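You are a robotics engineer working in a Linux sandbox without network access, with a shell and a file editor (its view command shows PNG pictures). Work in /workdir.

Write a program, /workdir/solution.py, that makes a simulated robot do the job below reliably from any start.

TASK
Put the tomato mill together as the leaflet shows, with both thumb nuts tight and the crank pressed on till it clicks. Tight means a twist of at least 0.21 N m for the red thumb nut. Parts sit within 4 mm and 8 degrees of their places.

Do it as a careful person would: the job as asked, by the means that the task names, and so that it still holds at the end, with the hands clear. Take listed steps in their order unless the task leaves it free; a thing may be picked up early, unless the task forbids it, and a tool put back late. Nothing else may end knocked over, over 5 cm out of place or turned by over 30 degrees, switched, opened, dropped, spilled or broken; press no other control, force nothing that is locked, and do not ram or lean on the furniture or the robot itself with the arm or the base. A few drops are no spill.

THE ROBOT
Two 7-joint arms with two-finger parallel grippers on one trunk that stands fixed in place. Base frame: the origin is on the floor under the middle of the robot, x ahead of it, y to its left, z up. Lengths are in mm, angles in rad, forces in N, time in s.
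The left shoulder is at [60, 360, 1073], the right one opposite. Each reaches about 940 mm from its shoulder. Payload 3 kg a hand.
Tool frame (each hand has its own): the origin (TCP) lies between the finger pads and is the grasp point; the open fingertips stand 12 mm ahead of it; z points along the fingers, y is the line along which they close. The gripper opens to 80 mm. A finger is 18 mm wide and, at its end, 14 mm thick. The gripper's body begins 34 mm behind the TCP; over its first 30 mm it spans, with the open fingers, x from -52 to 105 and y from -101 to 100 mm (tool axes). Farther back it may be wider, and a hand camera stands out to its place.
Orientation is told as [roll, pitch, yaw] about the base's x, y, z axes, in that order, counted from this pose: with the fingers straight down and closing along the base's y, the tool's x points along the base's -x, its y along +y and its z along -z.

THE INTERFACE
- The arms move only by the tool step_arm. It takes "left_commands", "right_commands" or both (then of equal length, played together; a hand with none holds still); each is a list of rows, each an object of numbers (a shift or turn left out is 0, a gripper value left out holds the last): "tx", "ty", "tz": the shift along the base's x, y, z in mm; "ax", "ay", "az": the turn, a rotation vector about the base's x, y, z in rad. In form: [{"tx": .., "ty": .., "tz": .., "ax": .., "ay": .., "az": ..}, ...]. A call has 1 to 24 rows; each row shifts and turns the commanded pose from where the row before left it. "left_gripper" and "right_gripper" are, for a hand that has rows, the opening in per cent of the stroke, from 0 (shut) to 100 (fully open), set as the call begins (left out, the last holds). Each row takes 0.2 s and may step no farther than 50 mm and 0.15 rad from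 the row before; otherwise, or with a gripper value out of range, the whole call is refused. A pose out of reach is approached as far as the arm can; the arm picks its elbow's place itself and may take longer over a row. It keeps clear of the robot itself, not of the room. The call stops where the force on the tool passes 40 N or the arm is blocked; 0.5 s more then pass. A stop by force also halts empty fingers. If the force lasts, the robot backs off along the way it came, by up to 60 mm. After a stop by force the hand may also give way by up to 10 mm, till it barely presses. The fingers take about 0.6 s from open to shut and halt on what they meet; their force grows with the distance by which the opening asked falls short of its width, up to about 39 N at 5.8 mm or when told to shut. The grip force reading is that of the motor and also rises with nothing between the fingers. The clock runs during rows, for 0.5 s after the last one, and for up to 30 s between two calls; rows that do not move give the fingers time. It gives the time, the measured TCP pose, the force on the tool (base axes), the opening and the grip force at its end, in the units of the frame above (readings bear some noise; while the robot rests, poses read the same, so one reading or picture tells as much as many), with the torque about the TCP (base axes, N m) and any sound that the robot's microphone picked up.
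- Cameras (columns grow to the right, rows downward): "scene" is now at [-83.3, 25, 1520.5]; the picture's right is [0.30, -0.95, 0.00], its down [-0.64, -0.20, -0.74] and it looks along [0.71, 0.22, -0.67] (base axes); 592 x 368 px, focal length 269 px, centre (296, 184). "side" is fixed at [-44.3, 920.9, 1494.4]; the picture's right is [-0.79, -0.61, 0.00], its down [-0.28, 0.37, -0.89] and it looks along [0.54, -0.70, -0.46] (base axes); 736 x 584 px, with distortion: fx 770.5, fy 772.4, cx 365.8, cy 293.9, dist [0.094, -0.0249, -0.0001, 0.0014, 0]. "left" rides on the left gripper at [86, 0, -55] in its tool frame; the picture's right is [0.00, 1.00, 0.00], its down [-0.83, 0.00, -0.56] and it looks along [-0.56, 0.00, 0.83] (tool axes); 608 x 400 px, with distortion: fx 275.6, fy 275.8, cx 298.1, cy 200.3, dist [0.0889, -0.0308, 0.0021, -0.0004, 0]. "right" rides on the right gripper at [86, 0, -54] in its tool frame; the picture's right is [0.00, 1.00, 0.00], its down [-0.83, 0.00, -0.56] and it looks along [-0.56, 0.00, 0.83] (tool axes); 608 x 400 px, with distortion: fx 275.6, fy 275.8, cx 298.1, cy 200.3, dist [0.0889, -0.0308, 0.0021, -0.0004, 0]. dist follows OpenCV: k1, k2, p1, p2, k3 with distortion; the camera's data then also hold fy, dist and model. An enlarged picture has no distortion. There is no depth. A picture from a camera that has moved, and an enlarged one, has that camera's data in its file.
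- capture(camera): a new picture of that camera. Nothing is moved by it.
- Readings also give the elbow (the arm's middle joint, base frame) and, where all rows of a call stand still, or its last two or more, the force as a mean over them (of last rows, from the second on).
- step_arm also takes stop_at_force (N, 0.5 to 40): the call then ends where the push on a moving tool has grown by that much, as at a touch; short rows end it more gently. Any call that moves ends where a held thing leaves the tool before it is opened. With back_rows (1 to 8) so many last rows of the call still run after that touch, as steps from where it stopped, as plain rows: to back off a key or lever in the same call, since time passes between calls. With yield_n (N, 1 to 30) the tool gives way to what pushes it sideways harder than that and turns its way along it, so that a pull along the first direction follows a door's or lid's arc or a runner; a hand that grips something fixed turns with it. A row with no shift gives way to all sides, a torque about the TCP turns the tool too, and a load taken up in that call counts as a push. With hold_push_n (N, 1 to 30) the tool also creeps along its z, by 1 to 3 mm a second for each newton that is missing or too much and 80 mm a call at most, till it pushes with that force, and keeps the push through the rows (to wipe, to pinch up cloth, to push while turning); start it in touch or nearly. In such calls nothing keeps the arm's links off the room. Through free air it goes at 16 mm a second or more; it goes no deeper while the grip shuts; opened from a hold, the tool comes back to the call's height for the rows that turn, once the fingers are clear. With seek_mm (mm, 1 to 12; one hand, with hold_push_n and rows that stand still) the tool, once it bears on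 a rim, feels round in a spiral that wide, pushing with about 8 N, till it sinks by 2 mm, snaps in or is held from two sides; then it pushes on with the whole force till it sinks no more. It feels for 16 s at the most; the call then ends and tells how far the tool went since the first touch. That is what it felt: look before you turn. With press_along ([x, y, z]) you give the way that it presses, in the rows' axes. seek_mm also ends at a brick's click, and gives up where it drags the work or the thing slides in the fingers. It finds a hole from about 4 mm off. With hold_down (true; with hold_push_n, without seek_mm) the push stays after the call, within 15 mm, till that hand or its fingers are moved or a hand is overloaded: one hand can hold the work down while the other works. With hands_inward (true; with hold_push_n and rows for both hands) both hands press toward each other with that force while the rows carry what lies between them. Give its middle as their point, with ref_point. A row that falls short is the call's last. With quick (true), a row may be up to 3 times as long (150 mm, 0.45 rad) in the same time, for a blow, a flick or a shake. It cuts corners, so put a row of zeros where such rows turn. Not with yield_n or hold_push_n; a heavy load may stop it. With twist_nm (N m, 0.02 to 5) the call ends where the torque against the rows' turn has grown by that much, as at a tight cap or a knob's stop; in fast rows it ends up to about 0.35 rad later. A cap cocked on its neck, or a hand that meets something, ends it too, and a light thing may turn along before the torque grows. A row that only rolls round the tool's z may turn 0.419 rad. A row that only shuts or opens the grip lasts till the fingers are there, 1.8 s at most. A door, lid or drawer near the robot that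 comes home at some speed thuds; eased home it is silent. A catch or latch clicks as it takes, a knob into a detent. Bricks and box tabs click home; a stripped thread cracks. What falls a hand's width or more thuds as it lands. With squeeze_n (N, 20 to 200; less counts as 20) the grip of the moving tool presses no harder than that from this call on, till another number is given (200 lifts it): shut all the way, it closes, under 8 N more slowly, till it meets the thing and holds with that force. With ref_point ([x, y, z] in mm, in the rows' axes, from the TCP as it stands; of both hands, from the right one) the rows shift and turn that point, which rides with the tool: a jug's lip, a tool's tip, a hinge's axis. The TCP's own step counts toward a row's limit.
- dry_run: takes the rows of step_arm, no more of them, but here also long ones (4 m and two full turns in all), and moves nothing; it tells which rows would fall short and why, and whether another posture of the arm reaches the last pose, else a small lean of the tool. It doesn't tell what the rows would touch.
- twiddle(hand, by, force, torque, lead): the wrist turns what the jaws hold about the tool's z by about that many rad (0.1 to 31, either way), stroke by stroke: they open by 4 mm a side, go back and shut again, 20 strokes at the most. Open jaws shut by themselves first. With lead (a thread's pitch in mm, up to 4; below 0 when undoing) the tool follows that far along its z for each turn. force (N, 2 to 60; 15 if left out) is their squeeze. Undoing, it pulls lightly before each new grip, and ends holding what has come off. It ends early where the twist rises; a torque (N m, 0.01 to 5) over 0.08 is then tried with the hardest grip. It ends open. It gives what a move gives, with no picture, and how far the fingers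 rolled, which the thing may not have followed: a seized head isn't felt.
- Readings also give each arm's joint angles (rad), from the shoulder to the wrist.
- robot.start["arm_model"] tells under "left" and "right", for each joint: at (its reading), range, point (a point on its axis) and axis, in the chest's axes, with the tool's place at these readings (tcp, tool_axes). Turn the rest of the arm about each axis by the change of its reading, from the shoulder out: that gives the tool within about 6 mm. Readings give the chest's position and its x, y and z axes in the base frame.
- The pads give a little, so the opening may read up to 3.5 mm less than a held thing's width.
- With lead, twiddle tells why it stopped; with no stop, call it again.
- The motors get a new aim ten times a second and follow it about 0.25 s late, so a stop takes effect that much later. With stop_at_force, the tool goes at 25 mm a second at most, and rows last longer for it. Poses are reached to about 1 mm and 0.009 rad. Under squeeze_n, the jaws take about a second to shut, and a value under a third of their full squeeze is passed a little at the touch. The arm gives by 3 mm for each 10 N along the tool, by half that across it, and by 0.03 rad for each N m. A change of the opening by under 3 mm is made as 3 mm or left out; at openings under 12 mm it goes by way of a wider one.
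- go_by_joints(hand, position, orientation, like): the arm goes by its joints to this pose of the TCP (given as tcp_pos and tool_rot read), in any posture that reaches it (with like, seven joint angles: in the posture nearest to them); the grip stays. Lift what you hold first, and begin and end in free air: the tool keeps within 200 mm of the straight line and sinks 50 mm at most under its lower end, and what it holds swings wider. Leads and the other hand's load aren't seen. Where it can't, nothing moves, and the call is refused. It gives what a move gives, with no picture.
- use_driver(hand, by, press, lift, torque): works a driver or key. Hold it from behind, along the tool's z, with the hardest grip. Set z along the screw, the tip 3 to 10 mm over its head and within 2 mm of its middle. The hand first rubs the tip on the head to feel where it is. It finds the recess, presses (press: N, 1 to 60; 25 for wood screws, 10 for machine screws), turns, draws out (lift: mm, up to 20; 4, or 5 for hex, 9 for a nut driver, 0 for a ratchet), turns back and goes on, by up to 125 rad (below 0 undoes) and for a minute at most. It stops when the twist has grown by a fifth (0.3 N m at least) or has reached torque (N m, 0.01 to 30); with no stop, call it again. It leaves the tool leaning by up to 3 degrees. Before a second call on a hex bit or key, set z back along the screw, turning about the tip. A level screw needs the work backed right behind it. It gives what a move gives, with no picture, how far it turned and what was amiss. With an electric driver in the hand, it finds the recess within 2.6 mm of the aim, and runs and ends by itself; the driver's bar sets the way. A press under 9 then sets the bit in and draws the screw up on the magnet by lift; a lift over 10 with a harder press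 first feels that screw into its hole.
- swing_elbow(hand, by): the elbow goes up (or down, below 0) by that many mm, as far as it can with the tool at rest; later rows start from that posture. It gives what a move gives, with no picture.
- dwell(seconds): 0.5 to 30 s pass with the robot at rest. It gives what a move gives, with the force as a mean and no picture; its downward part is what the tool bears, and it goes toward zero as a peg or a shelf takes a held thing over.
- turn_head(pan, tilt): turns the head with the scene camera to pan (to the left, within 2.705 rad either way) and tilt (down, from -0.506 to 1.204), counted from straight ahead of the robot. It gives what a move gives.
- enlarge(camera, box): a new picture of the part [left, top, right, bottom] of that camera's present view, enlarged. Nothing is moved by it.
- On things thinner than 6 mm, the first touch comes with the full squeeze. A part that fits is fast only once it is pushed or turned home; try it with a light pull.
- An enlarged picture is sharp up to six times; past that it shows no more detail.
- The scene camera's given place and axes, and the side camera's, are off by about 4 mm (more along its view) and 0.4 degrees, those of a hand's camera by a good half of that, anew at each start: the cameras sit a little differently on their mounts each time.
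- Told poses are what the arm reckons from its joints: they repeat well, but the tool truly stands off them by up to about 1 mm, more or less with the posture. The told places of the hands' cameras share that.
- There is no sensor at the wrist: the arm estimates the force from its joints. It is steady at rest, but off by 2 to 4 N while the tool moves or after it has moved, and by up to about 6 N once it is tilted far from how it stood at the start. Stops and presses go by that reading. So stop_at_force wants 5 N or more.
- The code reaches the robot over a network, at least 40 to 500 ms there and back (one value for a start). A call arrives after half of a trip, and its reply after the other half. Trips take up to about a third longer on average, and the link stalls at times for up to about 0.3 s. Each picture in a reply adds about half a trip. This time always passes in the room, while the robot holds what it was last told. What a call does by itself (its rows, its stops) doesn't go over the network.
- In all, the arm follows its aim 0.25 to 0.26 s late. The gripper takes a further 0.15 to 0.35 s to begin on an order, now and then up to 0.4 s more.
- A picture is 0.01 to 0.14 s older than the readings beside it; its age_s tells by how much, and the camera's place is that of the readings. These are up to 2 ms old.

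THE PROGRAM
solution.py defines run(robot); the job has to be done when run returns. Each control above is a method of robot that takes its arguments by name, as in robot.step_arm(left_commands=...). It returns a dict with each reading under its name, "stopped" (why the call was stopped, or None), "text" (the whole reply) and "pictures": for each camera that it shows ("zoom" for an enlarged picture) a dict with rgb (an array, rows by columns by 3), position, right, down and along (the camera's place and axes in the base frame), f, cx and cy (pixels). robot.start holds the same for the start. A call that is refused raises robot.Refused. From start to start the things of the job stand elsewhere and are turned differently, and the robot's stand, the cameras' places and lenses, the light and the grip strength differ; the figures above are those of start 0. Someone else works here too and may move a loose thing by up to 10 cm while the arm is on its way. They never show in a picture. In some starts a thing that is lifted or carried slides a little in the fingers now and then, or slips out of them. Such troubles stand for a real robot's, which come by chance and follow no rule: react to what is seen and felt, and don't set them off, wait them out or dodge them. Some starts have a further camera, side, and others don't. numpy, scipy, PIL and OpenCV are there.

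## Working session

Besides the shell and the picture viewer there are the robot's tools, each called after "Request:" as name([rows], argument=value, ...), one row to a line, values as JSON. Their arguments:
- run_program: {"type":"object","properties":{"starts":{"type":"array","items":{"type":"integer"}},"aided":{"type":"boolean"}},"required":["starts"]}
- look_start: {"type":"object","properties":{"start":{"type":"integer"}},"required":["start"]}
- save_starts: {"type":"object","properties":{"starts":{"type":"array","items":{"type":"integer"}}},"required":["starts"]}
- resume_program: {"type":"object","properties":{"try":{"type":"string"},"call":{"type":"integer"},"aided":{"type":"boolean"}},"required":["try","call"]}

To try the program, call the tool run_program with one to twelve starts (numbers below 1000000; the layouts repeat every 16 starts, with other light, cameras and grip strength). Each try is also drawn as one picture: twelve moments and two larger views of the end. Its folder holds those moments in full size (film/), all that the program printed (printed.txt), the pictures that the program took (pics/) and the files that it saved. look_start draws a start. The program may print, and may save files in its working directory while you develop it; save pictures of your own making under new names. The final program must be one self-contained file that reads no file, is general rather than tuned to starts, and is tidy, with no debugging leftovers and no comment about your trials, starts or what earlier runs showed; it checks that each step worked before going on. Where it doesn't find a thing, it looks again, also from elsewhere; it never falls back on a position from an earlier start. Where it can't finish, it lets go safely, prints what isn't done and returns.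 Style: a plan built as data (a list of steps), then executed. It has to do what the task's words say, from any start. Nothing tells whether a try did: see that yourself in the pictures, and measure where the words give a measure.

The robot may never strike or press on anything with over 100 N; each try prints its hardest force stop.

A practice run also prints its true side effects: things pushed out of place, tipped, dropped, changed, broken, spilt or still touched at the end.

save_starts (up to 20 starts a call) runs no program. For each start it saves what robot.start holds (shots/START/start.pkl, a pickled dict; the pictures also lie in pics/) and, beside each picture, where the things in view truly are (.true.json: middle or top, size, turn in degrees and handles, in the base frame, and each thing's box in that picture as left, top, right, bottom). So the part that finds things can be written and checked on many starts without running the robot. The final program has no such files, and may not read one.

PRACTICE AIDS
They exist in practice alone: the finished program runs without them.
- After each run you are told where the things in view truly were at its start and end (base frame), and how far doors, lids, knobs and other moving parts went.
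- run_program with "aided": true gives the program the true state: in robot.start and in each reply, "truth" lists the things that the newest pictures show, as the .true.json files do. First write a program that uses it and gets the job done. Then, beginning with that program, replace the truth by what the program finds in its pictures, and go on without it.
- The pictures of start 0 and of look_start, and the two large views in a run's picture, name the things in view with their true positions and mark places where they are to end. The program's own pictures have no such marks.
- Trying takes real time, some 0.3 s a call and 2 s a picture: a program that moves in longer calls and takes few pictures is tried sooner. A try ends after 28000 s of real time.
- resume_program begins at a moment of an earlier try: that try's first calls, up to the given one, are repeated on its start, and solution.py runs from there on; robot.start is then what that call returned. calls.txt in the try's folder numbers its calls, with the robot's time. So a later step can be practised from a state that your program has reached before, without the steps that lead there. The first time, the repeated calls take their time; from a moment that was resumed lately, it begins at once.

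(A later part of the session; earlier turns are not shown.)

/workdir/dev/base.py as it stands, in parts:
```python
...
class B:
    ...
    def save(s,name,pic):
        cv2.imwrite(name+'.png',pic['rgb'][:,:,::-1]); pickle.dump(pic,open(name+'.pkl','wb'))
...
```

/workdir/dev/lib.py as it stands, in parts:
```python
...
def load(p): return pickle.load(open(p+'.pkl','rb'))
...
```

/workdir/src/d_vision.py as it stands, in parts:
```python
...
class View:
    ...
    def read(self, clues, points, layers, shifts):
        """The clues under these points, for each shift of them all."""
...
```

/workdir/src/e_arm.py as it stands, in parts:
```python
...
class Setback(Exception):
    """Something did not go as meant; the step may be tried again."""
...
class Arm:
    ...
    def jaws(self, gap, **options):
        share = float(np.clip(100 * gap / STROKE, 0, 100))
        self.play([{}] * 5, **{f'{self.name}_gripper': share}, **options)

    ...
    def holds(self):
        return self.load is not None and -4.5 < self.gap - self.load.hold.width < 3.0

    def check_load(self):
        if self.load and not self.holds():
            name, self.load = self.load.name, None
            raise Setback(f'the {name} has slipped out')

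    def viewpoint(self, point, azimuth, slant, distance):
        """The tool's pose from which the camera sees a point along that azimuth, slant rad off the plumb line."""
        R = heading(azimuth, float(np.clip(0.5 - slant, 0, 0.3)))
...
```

View /workdir/runs/055_start363/film.png

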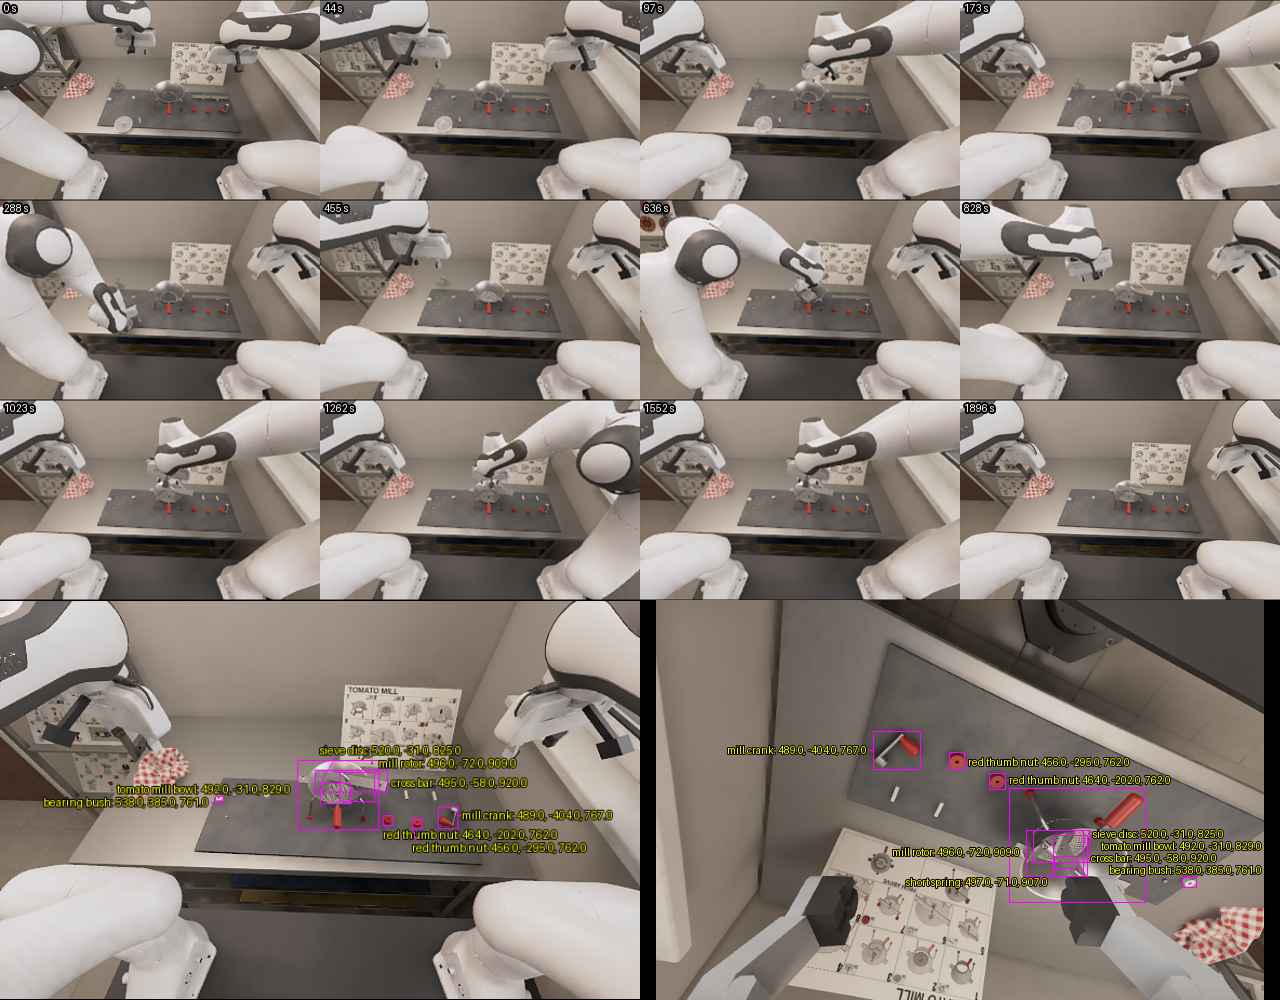

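```bash
cd /workdir; ls runs/055_start363 runs/055_start363/pics | head -30; wc -l runs/055_start363/calls.txt; sed -n '300,560p' runs/055_start363/calls.txt | cut -c1-150 | head -30
```

```text
runs/055_start363:
calls.txt
film
film.png
pics
printed.txt
solution.py

runs/055_start363/pics:
000_left.json
000_left.png
000_right.json
000_right.png
000_scene.json
000_scene.png
000_side.json
000_side.png
005_zoom.json
005_zoom.png
007_zoom.json
007_zoom.png
012_zoom.json
012_zoom.png
014_zoom.json
014_zoom.png
016_zoom.json
016_zoom.png
019_zoom.json
019_zoom.png
022_zoom.json
1382 runs/055_start363/calls.txt
300 432.8 s dwell
301 433.0 s enlarge
302 434.2 s dwell
303 434.4 s enlarge
304 435.6 s dwell
305 435.7 s enlarge
306 437.0 s dwell
307 437.1 s enlarge
308 438.4 s dwell
309 438.5 s enlarge
310 439.8 s dwell
311 439.9 s enlarge
312 441.2 s dwell
313 441.3 s enlarge
314 454.8 s go_by_joints
315 457.4 s go_by_joints
316 458.2 s step_arm
317 459.4 s dwell
318 459.5 s enlarge
319 462.6 s go_by_joints
320 463.8 s dwell
321 464.0 s enlarge
322 467.6 s step_arm
323 470.1 s go_by_joints
324 471.2 s dwell
325 471.4 s enlarge
326 475.4 s go_by_joints
327 476.5 s dwell
328 476.6 s enlarge
329 480.6 s go_by_joints
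```

```bash
cd /workdir && cat dev/mont.py | head -30; awk '$2>640 && $2<1080' runs/055_start363/calls.txt | awk '{printf "%s:%s:%s ", $1,$2,substr($4,1,4)}' | fold -w 200 | head -40; ls runs/055_start363/pics/*.png | wc -l
```

```text
import sys,glob
from PIL import Image, ImageDraw
d=sys.argv[1]; cols=int(sys.argv[2]); rot=int(sys.argv[3]); names=sys.argv[4:]
ims=[Image.open(f'{d}/{n}.png').convert('RGB').rotate(rot) for n in names]
w=max(i.width for i in ims); h=max(i.height for i in ims)
W=Image.new('RGB',(w*cols,h*((len(ims)+cols-1)//cols)))
for i,im in enumerate(ims):
    ImageDraw.Draw(im).text((3,3),names[i],fill=(255,255,0)); W.paste(im,(w*(i%cols),h*(i//cols)))
W.save('/tmp/a.png')
425:640.6:step 426:642.0:step 427:643.3:step 428:645.5:step 429:646.7:dwel 430:646.8:enla 431:649.9:go_b 432:651.1:dwel 433:651.3:enla 434:655.5:go_b 435:657.7:go_b 436:658.8:dwel 437:659.0:enla 438:6
62.3:go_b 439:663.4:dwel 440:663.5:enla 441:666.9:go_b 442:668.1:dwel 443:668.2:enla 444:671.5:go_b 445:672.7:dwel 446:672.8:enla 447:679.4:go_b 448:680.5:dwel 449:680.6:enla 450:681.9:dwel 451:682.0:
enla 452:683.3:dwel 453:683.4:enla 454:688.4:go_b 455:689.5:dwel 456:689.7:enla 457:690.9:dwel 458:691.1:enla 459:692.3:dwel 460:692.5:enla 461:695.4:go_b 462:696.5:dwel 463:696.7:enla 464:697.9:dwel 
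465:698.1:enla 466:700.8:step 467:701.7:step 468:704.2:go_b 469:706.6:step 470:707.7:dwel 471:707.9:enla 472:709.6:step 473:711.9:step 474:714.1:step 475:715.6:step 476:717.3:step 477:719.7:go_b 478:7
21.3:step 479:722.4:dwel 480:722.6:enla 481:724.0:dwel 482:724.1:enla 483:725.9:step 484:726.7:step 485:727.6:step 486:728.5:step 487:729.3:step 488:731.8:step 489:732.8:step 490:733.6:step 491:734.5:
step 492:735.3:step 493:736.3:step 494:737.5:step 495:739.6:step 496:742.1:step 497:743.2:dwel 498:743.4:enla 499:746.7:go_b 500:747.8:dwel 501:748.0:enla 502:751.0:go_b 503:752.1:dwel 504:752.3:enla 
505:753.5:dwel 506:753.6:enla 507:754.9:dwel 508:755.0:enla 509:756.3:dwel 510:756.4:enla 511:757.6:dwel 512:757.8:enla 513:759.0:dwel 514:759.2:enla 515:760.4:dwel 516:760.6:enla 517:761.8:dwel 518:7
61.9:enla 519:763.2:dwel 520:763.3:enla 521:764.6:dwel 522:764.9:enla 523:767.0:go_b 524:768.1:dwel 525:768.3:enla 526:769.5:dwel 527:769.6:enla 528:770.9:dwel 529:771.0:enla 530:772.2:dwel 531:772.4:
enla 532:773.6:dwel 533:773.8:enla 534:775.0:dwel 535:775.2:enla 536:776.4:dwel 537:776.6:enla 538:777.8:dwel 539:777.9:enla 540:779.2:dwel 541:779.3:enla 542:780.6:dwel 543:780.7:enla 544:783.6:go_b 
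545:785.0:go_b 546:786.2:dwel 547:786.4:enla 548:790.0:go_b 549:791.1:dwel 550:791.3:enla 551:793.6:step 552:794.7:dwel 553:794.9:enla 554:798.5:go_b 555:799.7:dwel 556:799.9:enla 557:802.1:go_b 558:8
03.3:dwel 559:803.5:enla 560:806.8:go_b 561:808.0:dwel 562:808.1:enla 563:810.0:step 564:812.8:go_b 565:815.4:go_b 566:816.6:dwel 567:816.8:enla 568:818.0:dwel 569:818.1:enla 570:819.4:dwel 571:819.5:
enla 572:820.7:dwel 573:820.9:enla 574:822.1:dwel 575:822.3:enla 576:823.5:dwel 577:823.7:enla 578:825.0:dwel 579:825.1:enla 580:826.4:dwel 581:826.5:enla 582:827.7:dwel 583:827.9:enla 584:829.1:dwel 
585:829.3:enla 586:832.0:go_b 587:833.5:go_b 588:834.7:dwel 589:834.8:enla 590:836.0:dwel 591:836.2:enla 592:837.4:dwel 593:837.6:enla 594:838.8:dwel 595:838.9:enla 596:840.2:dwel 597:840.3:enla 598:8
41.5:dwel 599:841.7:enla 600:842.9:dwel 601:843.1:enla 602:844.3:dwel 603:844.5:enla 604:845.7:dwel 605:845.8:enla 606:847.1:dwel 607:847.2:enla 608:850.1:go_b 609:851.3:dwel 610:851.4:enla 611:854.8:
go_b 612:855.9:dwel 613:856.1:enla 614:858.3:step 615:859.4:dwel 616:859.5:enla 617:862.9:go_b 618:864.0:dwel 619:864.2:enla 620:868.5:go_b 621:869.4:step 622:870.5:dwel 623:870.7:enla 624:873.8:go_b 
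625:875.0:dwel 626:875.1:enla 627:877.2:step 628:881.2:go_b 629:882.9:go_b 630:884.0:dwel 631:884.2:enla 632:885.4:dwel 633:885.5:enla 634:886.8:dwel 635:886.9:enla 636:888.1:dwel 637:888.3:enla 638:8
89.5:dwel 639:889.7:enla 640:890.9:dwel 641:891.0:enla 642:892.3:dwel 643:892.4:enla 644:893.7:dwel 645:893.8:enla 646:895.0:dwel 647:895.2:enla 648:896.4:dwel 649:896.6:enla 650:898.3:go_b 651:900.8:
go_b 652:902.0:dwel 653:902.1:enla 654:903.3:dwel 655:903.5:enla 656:904.7:dwel 657:904.9:enla 658:906.1:dwel 659:906.2:enla 660:907.5:dwel 661:907.6:enla 662:908.8:dwel 663:909.0:enla 664:910.2:dwel 
665:910.4:enla 666:911.6:dwel 667:911.8:enla 668:913.0:dwel 669:913.1:enla 670:914.4:dwel 671:914.5:enla 672:917.7:go_b 673:918.9:dwel 674:919.0:enla 675:922.4:go_b 676:923.5:dwel 677:923.7:enla 678:9
26.1:go_b 679:927.3:dwel 680:927.5:enla 681:930.9:go_b 682:932.0:dwel 683:932.2:enla 684:934.1:step 685:936.2:go_b 686:937.3:dwel 687:937.5:enla 688:940.8:go_b 689:942.0:dwel 690:942.1:enla 691:946.2:
go_b 692:947.4:dwel 693:947.5:enla 694:948.8:dwel 695:948.9:enla 696:950.1:dwel 697:950.3:enla 698:955.2:go_b 699:956.4:dwel 700:956.5:enla 701:957.8:dwel 702:957.9:enla 703:959.1:dwel 704:959.3:enla 
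705:962.2:go_b 706:963.4:dwel 707:963.5:enla 708:964.8:dwel 709:964.9:enla 710:966.5:go_b 711:967.7:dwel 712:967.8:enla 713:971.1:go_b 714:972.3:dwel 715:972.4:enla 716:975.8:go_b 717:977.0:dwel 718:9
77.1:enla 719:980.4:go_b 720:981.6:dwel 721:981.7:enla 722:984.7:go_b 723:985.8:dwel 724:986.0:enla 725:989.3:go_b 726:990.5:dwel 727:990.6:enla 728:997.2:go_b 729:998.3:dwel 730:998.5:enla 731:999.7:
dwel 732:999.8:enla 733:1001.1:dwel 734:1001.2:enla 735:1006.2:go_b 736:1007.3:dwel 737:1007.5:enla 738:1008.7:dwel 739:1008.9:enla 740:1010.1:dwel 741:1010.2:enla 742:1013.2:go_b 743:1014.4:dwel 744:
1014.5:enla 745:1015.7:dwel 746:1015.9:enla 747:1017.5:go_b 748:1018.6:dwel 749:1018.8:enla 750:1022.1:go_b 751:1023.3:dwel 752:1023.4:enla 753:1026.9:go_b 754:1028.1:dwel 755:1028.2:enla 756:1031.5:g
o_b 757:1032.7:dwel 758:1032.8:enla 759:1035.7:go_b 760:1036.9:dwel 761:1037.0:enla 762:1040.4:go_b 763:1041.5:dwel 764:1041.7:enla 765:1048.3:go_b 766:1049.4:dwel 767:1049.6:enla 768:1050.8:dwel 769:
1051.0:enla 770:1052.2:dwel 771:1052.3:enla 772:1057.3:go_b 773:1058.5:dwel 774:1058.7:enla 775:1059.9:dwel 776:1060.0:enla 777:1061.2:dwel 778:1061.4:enla 779:1064.3:go_b 780:1065.5:dwel 781:1065.6:e
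nla 782:1066.9:dwel 783:1067.0:enla 784:1068.6:go_b 785:1069.8:dwel 786:1069.9:enla 787:1073.2:go_b 788:1074.4:dwel 789:1074.5:enla 790:1078.1:go_b 791:1079.2:dwel 792:1079.3:enla 484
```

```bash
cd /workdir && python3 dev/mont.py runs/055_start363/pics 3 0 433_zoom 471_zoom 480_zoom 482_zoom 498_zoom 501_zoom 553_zoom 687_zoom 690_zoom; sed -n '483,497p' runs/055_start363/calls.txt
```

```text
483 725.9 s step_arm
484 726.7 s step_arm
485 727.6 s step_arm
486 728.5 s step_arm
487 729.3 s step_arm
488 731.8 s step_arm
489 732.8 s step_arm
490 733.6 s step_arm
491 734.5 s step_arm
492 735.3 s step_arm
493 736.3 s step_arm
494 737.5 s step_arm
495 739.6 s step_arm
496 742.1 s step_arm
497 743.2 s dwellTraceback (most recent call last):
  File "/workdir/dev/mont.py", line 4, in <module>
    ims=[Image.open(f'{d}/{n}.png').convert('RGB').rotate(rot) for n in names]
         ~~~~~~~~~~^^^^^^^^^^^^^^^^
    fp = builtins.open(filename, "rb")
FileNotFoundError: [Errno 2] No such file or directory: 'runs/055_start363/pics/433_zoom.png'
```

View /tmp/a.png

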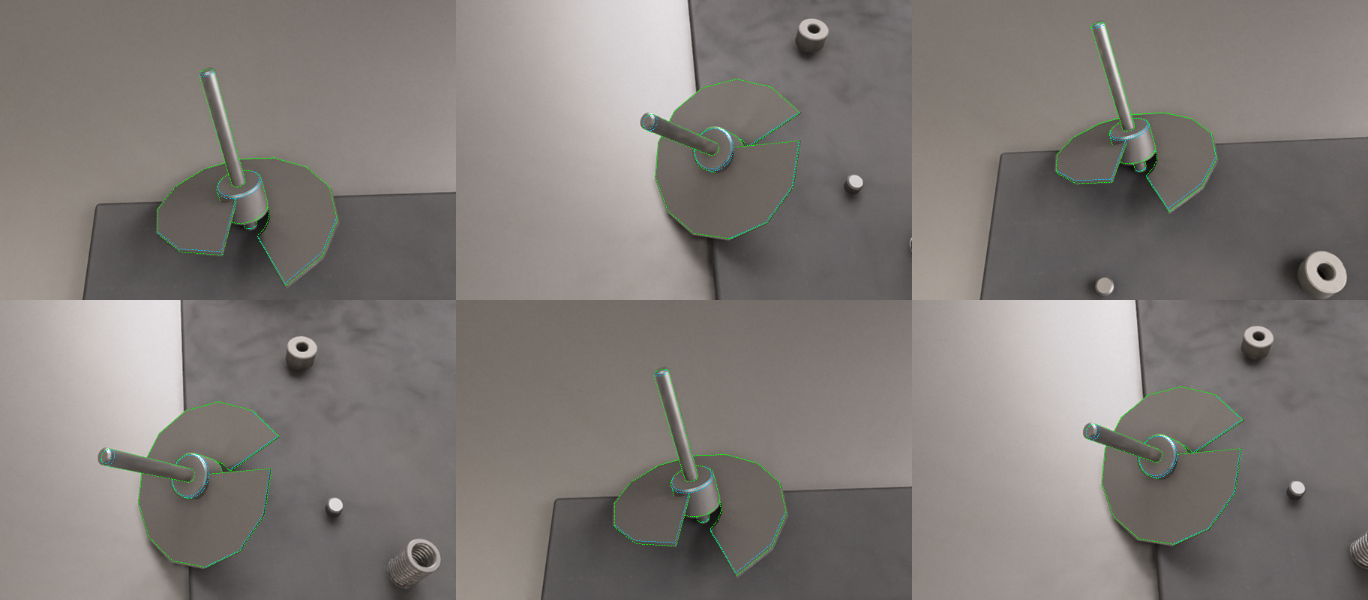

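```bash
cd /workdir && ls runs/055_start363/pics/*.png | sed 's/.*\///; s/_zoom.png//' | awk '$1>420 && $1<720' | tr '\n' ' '
```

```text
424 428 432 435 438 441 444 451 464 466 476 479 483 486 489 493 496 498 500 503 505 507 510 512 519 528 530 546 550 553 555 557 559 561 563 565 567 569 571 574 576 578 580 582 584 586 588 590 592 597 600 603 606 609 612 617 619 621 623 625 627 629 631 634 636 640 642 644 646 648 650 652 654 656 658 661 664 667 670 674 678 683 685 687 689 691 693 695 697 699 701 705 707 709 711 713 715 717 719 
```

```bash
cd /workdir && cat > dev/pics_at.py <<'E'
import sys,glob
from PIL import Image, ImageDraw
d=sys.argv[1]; cols=int(sys.argv[2]); want=[int(a) for a in sys.argv[3:]]
calls=[int(l.split()[0]) for l in open(d+'/calls.txt') if 'enlarge' in l]
pics=sorted(glob.glob(d+'/pics/*_zoom.png'),key=lambda f:int(f.split('/')[-1].split('_')[0]))
print(len(calls),len(pics))
m=dict(zip(calls,pics))
ims=[Image.open(m[c]).convert('RGB').resize((456,300)) for c in want]
W=Image.new('RGB',(456*cols,300*((len(ims)+cols-1)//cols)))
for i,im in enumerate(ims):
    ImageDraw.Draw(im).text((3,3),str(want[i]),fill=(255,255,0)); W.paste(im,(456*(i%cols),300*(i//cols)))
W.save('/tmp/a.png')
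E
python3 dev/pics_at.py runs/055_start363 3 433 471 480 482 498 501 553 687 690
```

```text
480 480
```

View /tmp/a.png

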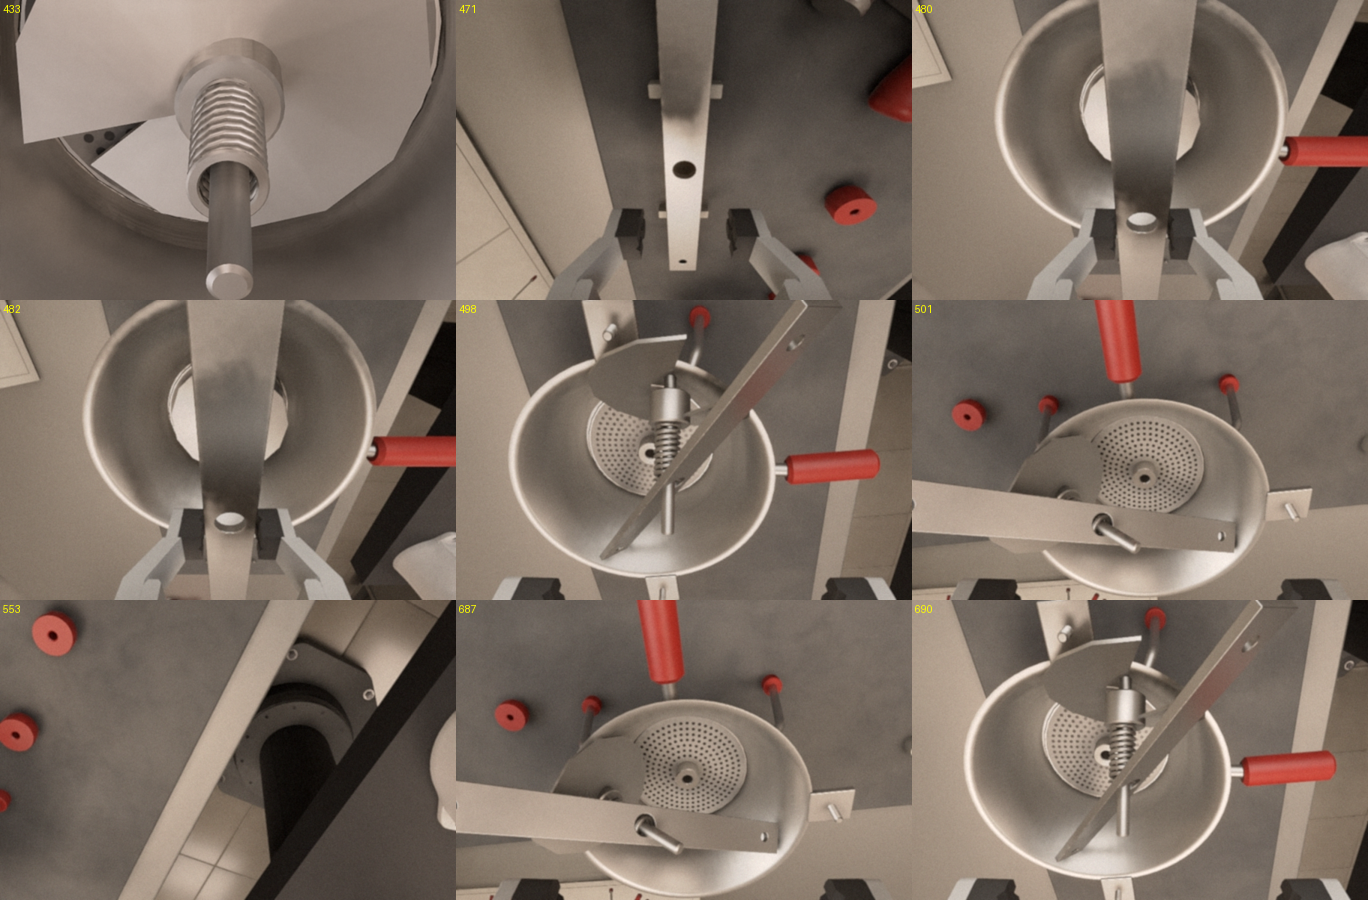

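```bash
cd /workdir && cat > solution.py <<'E'
def run(robot):
    s = robot.start
    print({k: s[k] for k in ('time', 'stopped', 'right_finger_gap', 'right_finger_force', 'right_tcp_pos', 'right_force') if k in s})
    r = robot.dwell(seconds=0.5)
    print(r['right_finger_gap'], r['right_finger_force'], r['right_tcp_pos'], r['right_force'])
    robot.capture(camera='right')
    r = robot.step_arm(right_commands=[{}] * 5, right_gripper=40.0)
    print(r['right_finger_gap'], r['right_force'])
    r = robot.step_arm(right_commands=[{'tz': 20.0}] * 5)
    print(r['right_finger_gap'], r['right_force'])
    robot.capture(camera='right')
E
```

```text
(no output)
```

Request:
resume_program(try="055_start363", call=494)

```text
start 363: the program ran to its end; ended at 743 s after 5 calls; force stops 0; side effects: none; picture: runs/056_start363/film.png
truly, at the start (base frame, mm): tomato mill bowl middle [492.0, -31.0, 829.0], turned -91.0 degrees; sieve disc middle [346.0, 247.0, 763.0], turned 94.0 degrees; mill rotor middle [690.0, 355.0, 786.0], turned 85.0 degrees; short spring middle [369.0, 148.0, 771.0], turned 122.0 degrees; cross bar middle [581.0, -333.0, 764.0], turned -91.0 degrees; bearing bush middle [538.0, 385.0, 761.0], turned 175.0 degrees; red thumb nut middle [464.0, -202.0, 762.0], turned 63.0 degrees; red thumb nut middle [456.0, -295.0, 762.0], turned -14.0 degrees; mill crank middle [489.0, -404.0, 767.0], turned 155.0 degrees; grey prep board middle [486.0, -31.0, 754.0], turned -91.0 degrees
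truly, at the end (base frame, mm): tomato mill bowl middle [492.0, -31.0, 829.0], turned -91.0 degrees; sieve disc middle [520.0, -32.0, 825.0], turned -7.0 degrees; mill rotor middle [520.0, -34.0, 871.0], turned -91.0 degrees; short spring middle [520.0, -33.0, 871.0], turned -29.0 degrees; cross bar middle [521.0, -31.0, 891.0], turned -91.0 degrees; bearing bush middle [538.0, 385.0, 761.0], turned 175.0 degrees; red thumb nut middle [464.0, -202.0, 762.0], turned 63.0 degrees; red thumb nut middle [456.0, -295.0, 762.0], turned -14.0 degrees; mill crank middle [489.0, -404.0, 767.0], turned 155.0 degrees; grey prep board middle [486.0, -31.0, 754.0], turned -91.0 degrees; leaflet middle [833.0, -260.0, 873.0], turned -93.0 degrees
{'time': 737.5, 'stopped': "stopped in row 3 (right hand): the force on the tool changed by as much as was asked; the commanded pose now lies on the row's line, as far along as the tool got", 'right_finger_gap': 7.1, 'right_finger_force': 35.9, 'right_tcp_pos': [521.1, -31.1, 921.4], 'right_force': [-2.2, 0.1, 2.7]}
7.1 35.6 [521.2, -31.0, 921.4] [-2.4, -0.1, 2.5]
32.3 [-2.1, 0.4, 1.6]
32.3 [-3.5, -0.3, -0.6]
```

```bash
cd /workdir && python3 - <<'E'
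p='src/e_arm.py'
s=open(p).read()
s=s.replace("""    def check_load(self):
        if self.load and not self.holds():
            name, self.load = self.load.name, None
            raise Setback(f'the {name} has slipped out')
""","""    def check_load(self):
        \"\"\"If the load is gone, open the jaws before the hand moves on: they may have shut on something else.\"\"\"
        if self.load and not self.holds():
            load, self.load = self.load, None
            self.jaws(load.hold.width + 8)
            raise Setback(f'the {load.name} has slipped out')
""")
open(p,'w').write(s)
E
grep -h "slipped" runs/0[2-5]*/printed.txt | sed 's/.*the //' | sort | uniq -c
grep -l "slipped" runs/0[2-5]*/printed.txt | wc -l; ls -d runs/0[2-5]* | wc -l
for f in $(grep -l "slipped" runs/0[2-5]*/printed.txt); do echo "$f $(grep -c slipped $f) $(tail -1 $f | cut -c1-60)"; done | grep -v "put together"; cat dev/x_log.py
```

```text
      9 bar has slipped out
      4 bush has slipped out
     12 crank has slipped out
      3 disc has slipped out
      1 first nut has slipped out
      2 rotor has slipped out
      2 second nut has slipped out
      5 spring has slipped out
22
110
runs/024_start2/printed.txt 1 end cpu 291
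runs/025_start0/printed.txt 1 end cpu 246 MB 261
runs/026_start9/printed.txt 1 end cpu 195 MB 247
runs/030_start18/printed.txt 3 end cpu 153 MB 262
runs/030_start21/printed.txt 1 end cpu 192 MB 261
runs/033_start30/printed.txt 3 end cpu 199 MB 250
runs/035_start102/printed.txt 1 end cpu 120 MB 247
runs/035_start103/printed.txt 2 end cpu 154 MB 263
runs/041_start335/printed.txt 3 Not fitted: crank
runs/045_start335/printed.txt 2 end cpu 95 MB 243
runs/052_start353/printed.txt 1 end cpu 106 MB 262
runs/052_start354/printed.txt 2 end cpu 124 MB 261
runs/052_start355/printed.txt 1 end cpu 111 MB 263
runs/055_start363/printed.txt 2 Not fitted: bar, bush, first nut, second nut, crank


# ---- development logging
import pickle,time,os,sys,traceback
np.set_printoptions(precision=2,suppress=True,linewidth=200)
Move.pick=property(lambda m:m.load.pick); CALLS=[0]; SAVE=[True]; JOB=[None]; NP=[0]
def show(n,T):
    k=kind_of(n); return f"{n} {T[:3,3].round(1)} tilt {math.degrees(angle_between(T[:3,2],Z)):.1f} yaw {math.degrees(math.atan2(T[1,0],T[0,0])):.1f}"
def desc(T): return f"{T[:3,3].round(0)} lean {math.degrees(angle_between(T[:3,2],-Z)):.0f}{'u' if T[2,0]>0.05 else 'd' if T[2,0]<-0.05 else ''} yaw {math.degrees(math.atan2(-T[1,0],-T[0,0])):.0f}"
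def say(*a):
    with open('log.txt','a') as f: print(f'[{CALLS[0]}]',*a,file=f)
def overlay(tag,views,mesh,T):
    if not SAVE[0]: return
    ims=[]
    for v in views[:6]:
        im=v.rgb.copy()
        try:
            for p in np.rint(v.outline(mesh,T,700)[1]).astype(int): im[p[1],p[0]]=(0,255,0)
        except Exception: pass
        ims.append(cv2.resize(im,(608,400))[::-1,::-1,::-1])
    if ims:
        while len(ims)>3 and len(ims)%3: ims.append(ims[0]*0)
        im=np.hstack(ims) if len(ims)<=3 else np.vstack([np.hstack(ims[:3]),np.hstack(ims[3:])])
        cv2.imwrite(f'o{CALLS[0]:04d}_{NP[0]}_{tag}.jpg',im); NP[0]+=1
class Proxy:
    def __init__(s,r): s._r=r; s.start=r.start; s.Refused=r.Refused
    def __getattr__(s,k):
        f=getattr(s._r,k)
        def g(**kw):
            CALLS[0]+=1; r=f(**kw)
            if k=='dwell':
                with open('dw.txt','a') as fl: print(CALLS[0],{h:(r[h+'_tcp_pos'],r[h+'_tool_rot'],r[h+'_finger_gap']) for h in('left','right')},file=fl)
            elif k not in('enlarge','capture'):
                h=kw.get('hand') or ('left' if 'left_commands' in kw else 'right'); rows=kw.get(h+'_commands',[])
                with open('all.txt','a') as fl: print(CALLS[0],k,h,len(rows),np.round([sum(x.get(c,0) for x in rows) for c in ROW_KEYS[:3]],1),{a:b for a,b in kw.items() if a in('stop_at_force','left_gripper','right_gripper')},r[h+'_tcp_pos'],r[h+'_tool_rot'],'F',r[h+'_force'],'gap',r[h+'_finger_gap'],'elbow',r[h+'_elbow'],r['stopped'] and r['stopped'][:100],r.get('heard',''),file=fl)
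            if k=='twiddle' or 'hold_push_n' in kw or 'twist_nm' in kw or (k=='step_arm' and r['stopped']) or 'heard' in r:
                h=kw.get('hand') or ('left' if 'left_commands' in kw else 'right')
                extra={a:(b.split('): ')[-1][:90] if isinstance(b,str) else b) for a,b in r.items() if not a.startswith(('left','right','chest','head','stopped in')) and a not in('text','pictures','truth','time')}
                say('   *',k,[a for a in kw if a in('hold_push_n','seek_mm','stop_at_force')],h,r[h+'_tcp_pos'],'F',r[h+'_force'],'M',r[h+'_wrist_torque'],'gap',r[h+'_finger_gap'],extra)
            return r
        return g
_id=identify
def identify(kind,guess,views,trust):
    T,s=_id(kind,guess,views,trust); say('  id',f'{s:.2f}',show(kind,T))
    if s<0.5: overlay('id_'+kind,views,MESHES[kind],T)
    return T,s
_fit=fit
def fit(mesh,T,views,*a,**k):
    T2,s=_fit(mesh,T,views,*a,**k); who=sys._getframe(1).f_code.co_qualname
    if who.startswith(('Job.','sighted_top')):
        who=who.split('.')[1] if '.' in who else 'mark'; p=np.asarray(k.get('about',a[3] if len(a)>3 else mesh.middle)); d=apply(T2,p)-apply(T,p); r=np.degrees(rotvec(T2[:3,:3]@T[:3,:3].T))
        if who=='sight_load': R=views[0].tool[:3,:3]; d,r=d@R,r@R
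        say('  ',who,f'{s:.2f} n{len(views)} d',d,'r',r); overlay(who,views,mesh,T2)
    return T2,s
_st=sighted_top
def sighted_top(mark,T,views):
    p=_st(mark,T,views); say('   TOP',mark.owner,p,'d',p-apply(T,mark.top)); return p
_fc=fit_camera
def fit_camera(m,T,v,f):
    m2,T2=_fc(m,T,v,f); d=m2@inverse(m); say('  cal',len(v),d[:3,3],np.degrees(rotvec(d)),show('bowl',T2)); return m2,T2
_cm=choose_move
def choose_move(b,st,failed):
    name=st.name; t=time.process_time(); m=_cm(b,st,failed)
    if m is None: say('NO MOVE',name,f'{time.process_time()-t:.1f}s'); return m
    T=m.leave@m.load.pose
    say(f"MOVE {name} {m.arm.name} c{m.cost:.1f} ask {math.degrees(askew(m.load)):.0f} {desc(m.pick)} -> {'FIT' if m.fits else 'relay t%.0f'%math.degrees(angle_between(T[:3,2],Z))} {desc(m.leave)} {time.process_time()-t:.1f}s"); return m
def checkpoint(job,tag):
    pickle.dump(dict(fast=job.fast,poses=job.poses,fitted=job.fitted,arms=[{k:v for k,v in a.__dict__.items() if k not in('robot','reply','load')}|{'load':a.load and (a.load.name,a.load.pose,a.load.hold.__dict__,a.load.pick)} for a in job.arms],calls=CALLS[0]),open(f'cp_{CALLS[0]}_{tag}.pkl','wb'))
def restore(robot,path):
    d=pickle.load(open(path,'rb')); job=Job.__new__(Job); job.robot=robot; job.poses=d['poses']; job.fitted=d['fitted']; job.overview=None; job.fast=d.get('fast',set()); job.failed=[]; job.arms=[]; job.witness=None; CALLS[0]=d['calls']
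    for s in d['arms']:
        a=Arm.__new__(Arm); a.__dict__.update(s); a.robot=robot
        if a.load: a.load=Load(a.load[0],a.load[1],Hold(**a.load[2]),*a.load[3:])
        job.arms.append(a); a.reply=robot.start
    job.witness=job.arms[0]
    return job
_do=Job.attempt
def attempt(self,step):
    say('STEP',step.name); checkpoint(self,step.name.replace(' ','_'))
    try: _do(self,step)
    except Exception as e: say('SETBACK',repr(e)); raise
    if step.name in self.fitted: say('FITTED',show(step.name,self.offset(step)))
Job.attempt=attempt
_lg=Job.release
def release(self,arm):
    if arm.load: say('   release',show(arm.load.name,inverse(self.poses['bowl'])@arm.tool@arm.load.pose),'F',arm.reply[arm.name+'_force'],'gap',arm.gap)
    return _lg(self,arm)
Job.release=release
_run=run
def run(robot):
    try: _run(Proxy(robot))
    except Exception: traceback.print_exc(file=sys.stdout)
    import resource; print('end cpu',round(time.process_time()),'MB',resource.getrusage(resource.RUSAGE_SELF).ru_maxrss//1000)
def snap(arm,tag,point=None,radius=25):
    v=arm.zoom(apply(arm.tool,(0,0,8)) if point is None else point,radius); cv2.imwrite(f'o{CALLS[0]:04d}_{tag}.jpg',cv2.resize(v.rgb,(608,400))[::-1,::-1,::-1]); return v
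_roll=Arm.roll; _pt=Arm.proof_twist; ROLLS=[]
def roll(self,by):
    r=_roll(self,by); ROLLS.append(round(float(r),2)); return r
def proof_twist(self,t):
    ROLLS.clear(); r=_pt(self,t); say('   proof',round(r,3),ROLLS[1:7],ROLLS[7:]); return r
Arm.roll=roll; Arm.proof_twist=proof_twist
```

```bash
cd /workdir && cat src/c_parts.py; sed -n 225,325p src/d_vision.py
```

```text
# ---------------------------------------------------------------- the kit, in mm
# Each part has its own frame: z is up once it is fitted, and the origin lies in the middle of its underside.
# The bowl's x runs through its two studs, and its handle points along -y.

SEAT, EAR, STUD_TOP, STUD_X = 62.0, 134.5, 151.0, 110.2
ROTOR_FOOT, ROTOR_LENGTH = SEAT + 5.0, 99.0
BAR_TOP = EAR + 5.0
CLEAR = ROTOR_FOOT + ROTOR_LENGTH + 20.0  # a height at which a carried part passes over the mill
BOARD_X, BOARD_Y, BOARD_THICKNESS, BOARD_TOP = 440.0, 160.0, 14.0, 754.0
SOCKET = (-245.0, 70.0, 0.0)
HANDLE = pose((0, -106.8, 122.8), swing(Z, -Y))
STROKE = 80.0


def bowl_body():
    return lathe([(60.7, 61), (60.9, 71.6), (96.3, 132.6), (92.6, 131.6), (58.2, 71.6), (58, SEAT - 0.7),
                  (51.4, SEAT - 0.7), (51.4, 60)], hollow=True, sides=64)


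def stud(side):
    return lathe([(2.9, EAR), (2.9, STUD_TOP - 1), (2, STUD_TOP)], pose(side * STUD_X * X), sides=16)


def bowl_fittings():
    solids = [lathe([(8.9, 0), (10.9, 2), (10.9, 63), (8.9, 65)], HANDLE, RED, sides=16)]
    for side in (-1, 1):
        solids += [block(sorted((side * 93.7, side * 126)), (-13.4, 13.4), (EAR - 4.2, EAR)), stud(side)]
    for k in range(3):
        out = turn(Z * k * 2 * math.pi / 3) @ Y
        solids += [lathe([(9, 0), (9, 11.8)], pose(104 * out), RED, sides=16),
                   rod(104 * out + 11.8 * Z, 93.9 * out + 88.4 * Z, 4)]
    return solids


def rotor_core():
    return [lathe([(3, 0), (3.9, 1), (3.9, 13)], sides=16),
            lathe([(13, 13), (13, 30), (12, 31)], sides=24),
            lathe([(4, 31), (4, ROTOR_LENGTH - 0.9), (3.1, ROTOR_LENGTH)], sides=20)]


def rotor_blade():
    section = ((12.6, 0), (12.6, 2.1), (51, 2.1), (51, 0))
    return loft([[(r * math.cos(a), r * math.sin(a), z + up) for r, up in section]
                 for a, z in zip(np.linspace(0, 5.79, 13), np.linspace(-0.5, 27.3, 13))])


def crank_solids():
    hub = [(10.9, 0), (10.9, 14.2), (10, 15.1), (10.9, 16), (10.9, 19), (9.9, 20),
           (0.01, 20), (0.01, 15), (4.3, 15), (4.3, 0.9), (5.2, 0)]
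    knob = [(6.4, 4.5), (9.7, 15), (12, 27), (12.6, 36), (12.3, 41), (10.7, 43.8), (8, 45)]
    return [lathe(hub, hollow=True), block((8, 71.3), (-7.5, 7.5), (0.1, 4.5)), lathe(knob, pose(63 * X), RED)]


def bar_solids():
    holes = [lathe([(r, 4.9), (r, 5.02)], pose(x * X), sides=20) for x, r in ((-110, 3.6), (0, 7.5), (110, 3.6))]
    return [block((-126, 126), (-12.8, 12.8), (0, 5))] + holes


def finger_solids(gap):
    def section(half, inner, outer, z):
        return [(-half, inner, z), (half, inner, z), (half, outer, z), (-half, outer, z)]

    tip = [(8.8, -5.9), (8.6, 9.2), (7.9, 10.8), (6.1, 11.7)]
    finger = [[section(half, 0, 9.4, z) for half, z in tip], [section(half, 9.4, 14.25, z) for half, z in tip],
              [section(10.25, 17.1, 24.8, -22), section(9, 8, 15.5, -6.2)]]
    return [loft(apply(pose(R=turn(Z * a)) @ pose(Y * gap / 2), rings)) for a in (0, math.pi) for rings in finger]


def board_fixtures():
    pegs = [lathe([(4, 0), (4, 7)], pose((-365, y, 0)), sides=8) for y in (-30, 70)]
    rests = [block((x - 4, x + 4), (80, 120), (0, 8)) for x in (250, 350)]
    return [lathe([(11, 0), (11, 14), (4.5, 14), (4.5, 0)], pose(SOCKET), hollow=True, sides=16)] + pegs + rests


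FIXTURES = Mesh(*board_fixtures())
MESHES = {
    'board': Mesh(block((-BOARD_X, BOARD_X), (-BOARD_Y, BOARD_Y), (-BOARD_THICKNESS, 0)), *board_fixtures()),
    'leaflet': Mesh(loft([[(-210, y, z), (210, y, z), (210, y + 2, z), (-210, y + 2, z)]
                          for y, z in ((0, 0), (134, 265))])),
    'bowl': Mesh(bowl_body(), *bowl_fittings()),
    'disc': Mesh(lathe([(56.5, 0), (56.5, 2.6), (55.8, 3.2), (11, 3.2), (11, 17.1), (10.1, 18), (5.5, 18),
                        (4.6, 17.1), (4.6, 0)], hollow=True, sides=40)),
    'rotor': Mesh(*rotor_core(), rotor_blade()),
    'spring': Mesh(lathe([(8.1, 0), (8.5, 0.4), (8.2, 1.5), (8.2, 32.5), (8.5, 33.6), (8.1, 34), (6.4, 34), (6, 33.6),
                          (6, 0.4), (6.4, 0)], paint=RIBBED, hollow=True)),
    'bar': Mesh(*bar_solids()),
    'bush': Mesh(lathe([(6.3, 0), (7, 0.7), (7, 5), (11.3, 5), (12, 5.7), (12, 14.3), (11.3, 15), (5.2, 15),
                        (4.5, 14.3), (4.5, 0.7), (5.2, 0)], hollow=True)),
    'nut': Mesh(lathe([(6.8, 0), (7.5, 0.7), (7.5, 4), (3.25, 4), (3.25, 0.8), (4.05, 0)], hollow=True),
                lathe([(14.35, 4), (14.6, 5), (14.6, 16), (14.35, 17), (4.05, 17), (3.25, 16.2), (3.25, 4)],
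                      paint=RED, hollow=True)),
    'crank': Mesh(*crank_solids()),
}
ROUND_CORES = {'bowl': Mesh(bowl_body()), 'rotor': Mesh(*rotor_core())}
TRIMMINGS = {'bowl': Mesh(*bowl_fittings()), 'rotor': Mesh(rotor_blade())}


def spins(R, count):
    return [turn(Z * k * 2 * math.pi / count) @ R for k in range(count)]


def leanings(degrees, pitch):
    """Turns that tip z by each of these angles to all sides, about pitch degrees apart."""
    tilts = np.radians(degrees)
    return [R for t in tilts for R in spins(turn(Y * t), max(1, round(360 * math.sin(t) / pitch)))]


WAYS_OF_LYING = {
    'board': spins(np.eye(3), 240)[160:201],
    'leaflet': spins(np.eye(3), 90)[56:80],
    'bowl': leanings((0, 5), 5),
    'disc': leanings((0, 8), 12),
    'rotor': leanings((0, 8, 16, 24, 32, 40, 48, 62, 76, 120, 132), 8),
    'spring': leanings((0, 70, 90), 12),
    'bar': spins(np.eye(3), 120)[:60],
    'bush': leanings((0, 35, 62, 90, 145, 180), 24),
    'nut': leanings((0, 30, 60, 90, 150, 180), 24),
    'crank': [R for roll, dip in ((0, 0), (-1.43, 0), (1.43, 0), (-1.75, 0.2), (1.75, 0.2))
              for R in spins(turn(Y * dip) @ turn(X * roll), 48)],
}


            miss = t['offsets'] - (t['jac'] @ step)[:, None]
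            vote = t['strength'] * np.exp(-0.5 * (miss / sigma) ** 2)
            total = vote.sum(1)
            trust = t['weights'] * total / (total + 0.4 / (t['offsets'][1] - t['offsets'][0])) / (2 * sigma) ** 2
            A += t['jac'].T @ (t['jac'] * trust[:, None])
            b += t['jac'].T @ (trust * (vote @ t['offsets']) / (total + 1e-9))
        step = np.linalg.solve(A, b)
    return step


def support(terms, steps, slack=1.0):
    """The share of the outline that lies on edges after each of these nudges."""
    got, total = np.zeros(len(steps)), 1e-9
    for t in terms:
        pitch, n = t['offsets'][1] - t['offsets'][0], len(t['offsets'])
        wide = ndimage.maximum_filter1d(t['strength'], 2 * int(round(slack / pitch)) + 1, axis=1)
        k = np.rint(t['jac'] @ steps.T / pitch).astype(int) + n // 2
        got += t['weights'] @ (np.take_along_axis(wide, k.clip(0, n - 1), 1) * ((k >= 0) & (k < n)))
        total += t['weights'].sum()
    return got / total


def fit(mesh, T, views, shift=(3, 3, 3), tilt=(0.05, 0.05, 0.05), axes=np.eye(3), about=None, count=500):
    """Fit a mesh to one or two views, from pose T with the given doubt along and about these axes.

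    Two lines of sight may miss each other a little. Gives the pose and the share of its outline that is borne out."""
    doubt = np.r_[shift, tilt, 0.4].astype(float)
    frame = block_diag(axes[:3, :3], axes[:3, :3], 1)
    stiffness = frame @ np.diag(doubt ** -2) @ frame.T
    pivot = mesh.middle if about is None else np.asarray(about, float)
    between = unit(np.cross(apply(T, pivot) - views[0].eye, views[-1].eye - views[0].eye))
    start, skew, random = T, 0.0, np.random.default_rng(0)
    reach = min(2 * max(shift) + max(tilt) * mesh.radius, 14.0)
    for stage, share in enumerate((1.0, 0.45, 0.2, 0.0)):
        centre, terms = apply(T, pivot), []
        for view, side in zip(views, (between, -between)):
            t = edge_terms(view, mesh, shifted(T, skew * side), centre, reach * share, count)
            terms += [{**t, 'jac': np.c_[t['jac'], t['jac'][:, :3] @ side]}] if t else []
        if not terms:
            return T, 0.0
        if not share:
            break
        rest = np.r_[apply(start, pivot) - centre, rotvec(start[:3, :3] @ T[:3, :3].T), -skew]
        nudges = np.zeros((1, 7))
        for spread in (1.0, 0.45, 0.2)[:3 - stage]:
            noise = random.normal(size=(500, 7)) * doubt * spread * share @ frame.T
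            nudges = np.r_[nudges, nudges[random.integers(len(nudges), size=500)] + noise]
            slack = max(1.0, 0.12 * spread * terms[0]['offsets'][-1])
            nudges = nudges[np.argsort(-support(terms, nudges, slack))[:5]]
        steps = np.array([settle(terms, stiffness, rest, s, (0.1, 0.06, 0.03, 0.02, 0.0, 0.0))
                          for s in np.r_[nudges[:3], np.zeros((1, 7))]])
        cost = np.einsum('ij,jk,ik->i', steps - rest, stiffness, steps - rest)
        step = steps[np.argmax(support(terms, steps) - 0.002 * cost)]
        T, skew = nudged(T, step[:6], centre), skew + step[6]
    seen = sum(len(t['weights']) for t in terms)
    return T, float(support(terms, np.zeros((1, 7)))[0]) * min(1.0, seen / (0.12 * count))


def paint_agrees(mesh, T, views):
    """How much of a mesh looks as its paint should, from 0 to 1; as glare may spoil a view, the best one counts."""
    def agreement(view):
        points, paints = view.patches(mesh, T, 200, view.hidden_by)
        pixels, depths = view.project(points)
        shares = [1.0]
        for paint in set(paints):
            u, v = np.rint(pixels[view.inside(pixels) & (paints == paint)]).astype(int).T
            if len(u) > 12:
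                shares.append(view.looks(paint, view.focal / depths.mean())[v, u].mean() / (0.7 if paint else 0.9))
        return min(shares)

    return max(map(agreement, views))


def best_spin(kind, T, views):
    """Pose T turned about its own z to where the views show what stands out from the thing's round core."""
    def merit(R):
        total = 0.0
        for view, clues in zip(views, stacks):
            points, layers, weights = view.probes(TRIMMINGS[kind], T @ pose(R=R))
            seen = ~view.covered(points, [(ROUND_CORES[kind], T)])
            total += view.read(clues, points[seen], layers[seen], np.zeros((1, 3)))[0] @ weights[seen]
        return total

    stacks = [view.clues(3.0, T[:3, 3]) for view in views]
    return T @ pose(R=max(spins(np.eye(3), 120), key=merit))


def refine(kind, T, views, doubt=1.5):
    """Fit a thing from a nearly right pose, and stand it straight if it nearly is; gives the pose and its score."""
    mesh = MESHES[kind]
    swivel = min(0.15, 3 * doubt / mesh.radius)
    lean = 0.01 if kind == 'bar' else swivel
    T, sure = fit(mesh, T, views, (doubt,) * 3, (lean, lean, swivel), about=(0, 0, mesh.middle[2]))
    if kind not in ROUND_CORES and angle_between(T[:3, 2], Z) < min(0.1, 2 / mesh.radius):
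        T = nudged(T, np.r_[0, 0, 0, rotvec(swing(T[:3, 2], Z))], apply(T, mesh.middle))
        T, sure = fit(mesh, T, views, (0.7,) * 3, (1e-4, 1e-4, swivel / 3))
    return T, sure * paint_agrees(mesh, T, views)


def identify(kind, guess, views, trust):
    """The pose of a thing that lies anyhow near a guessed pose, from close views, and how sure it is.
```

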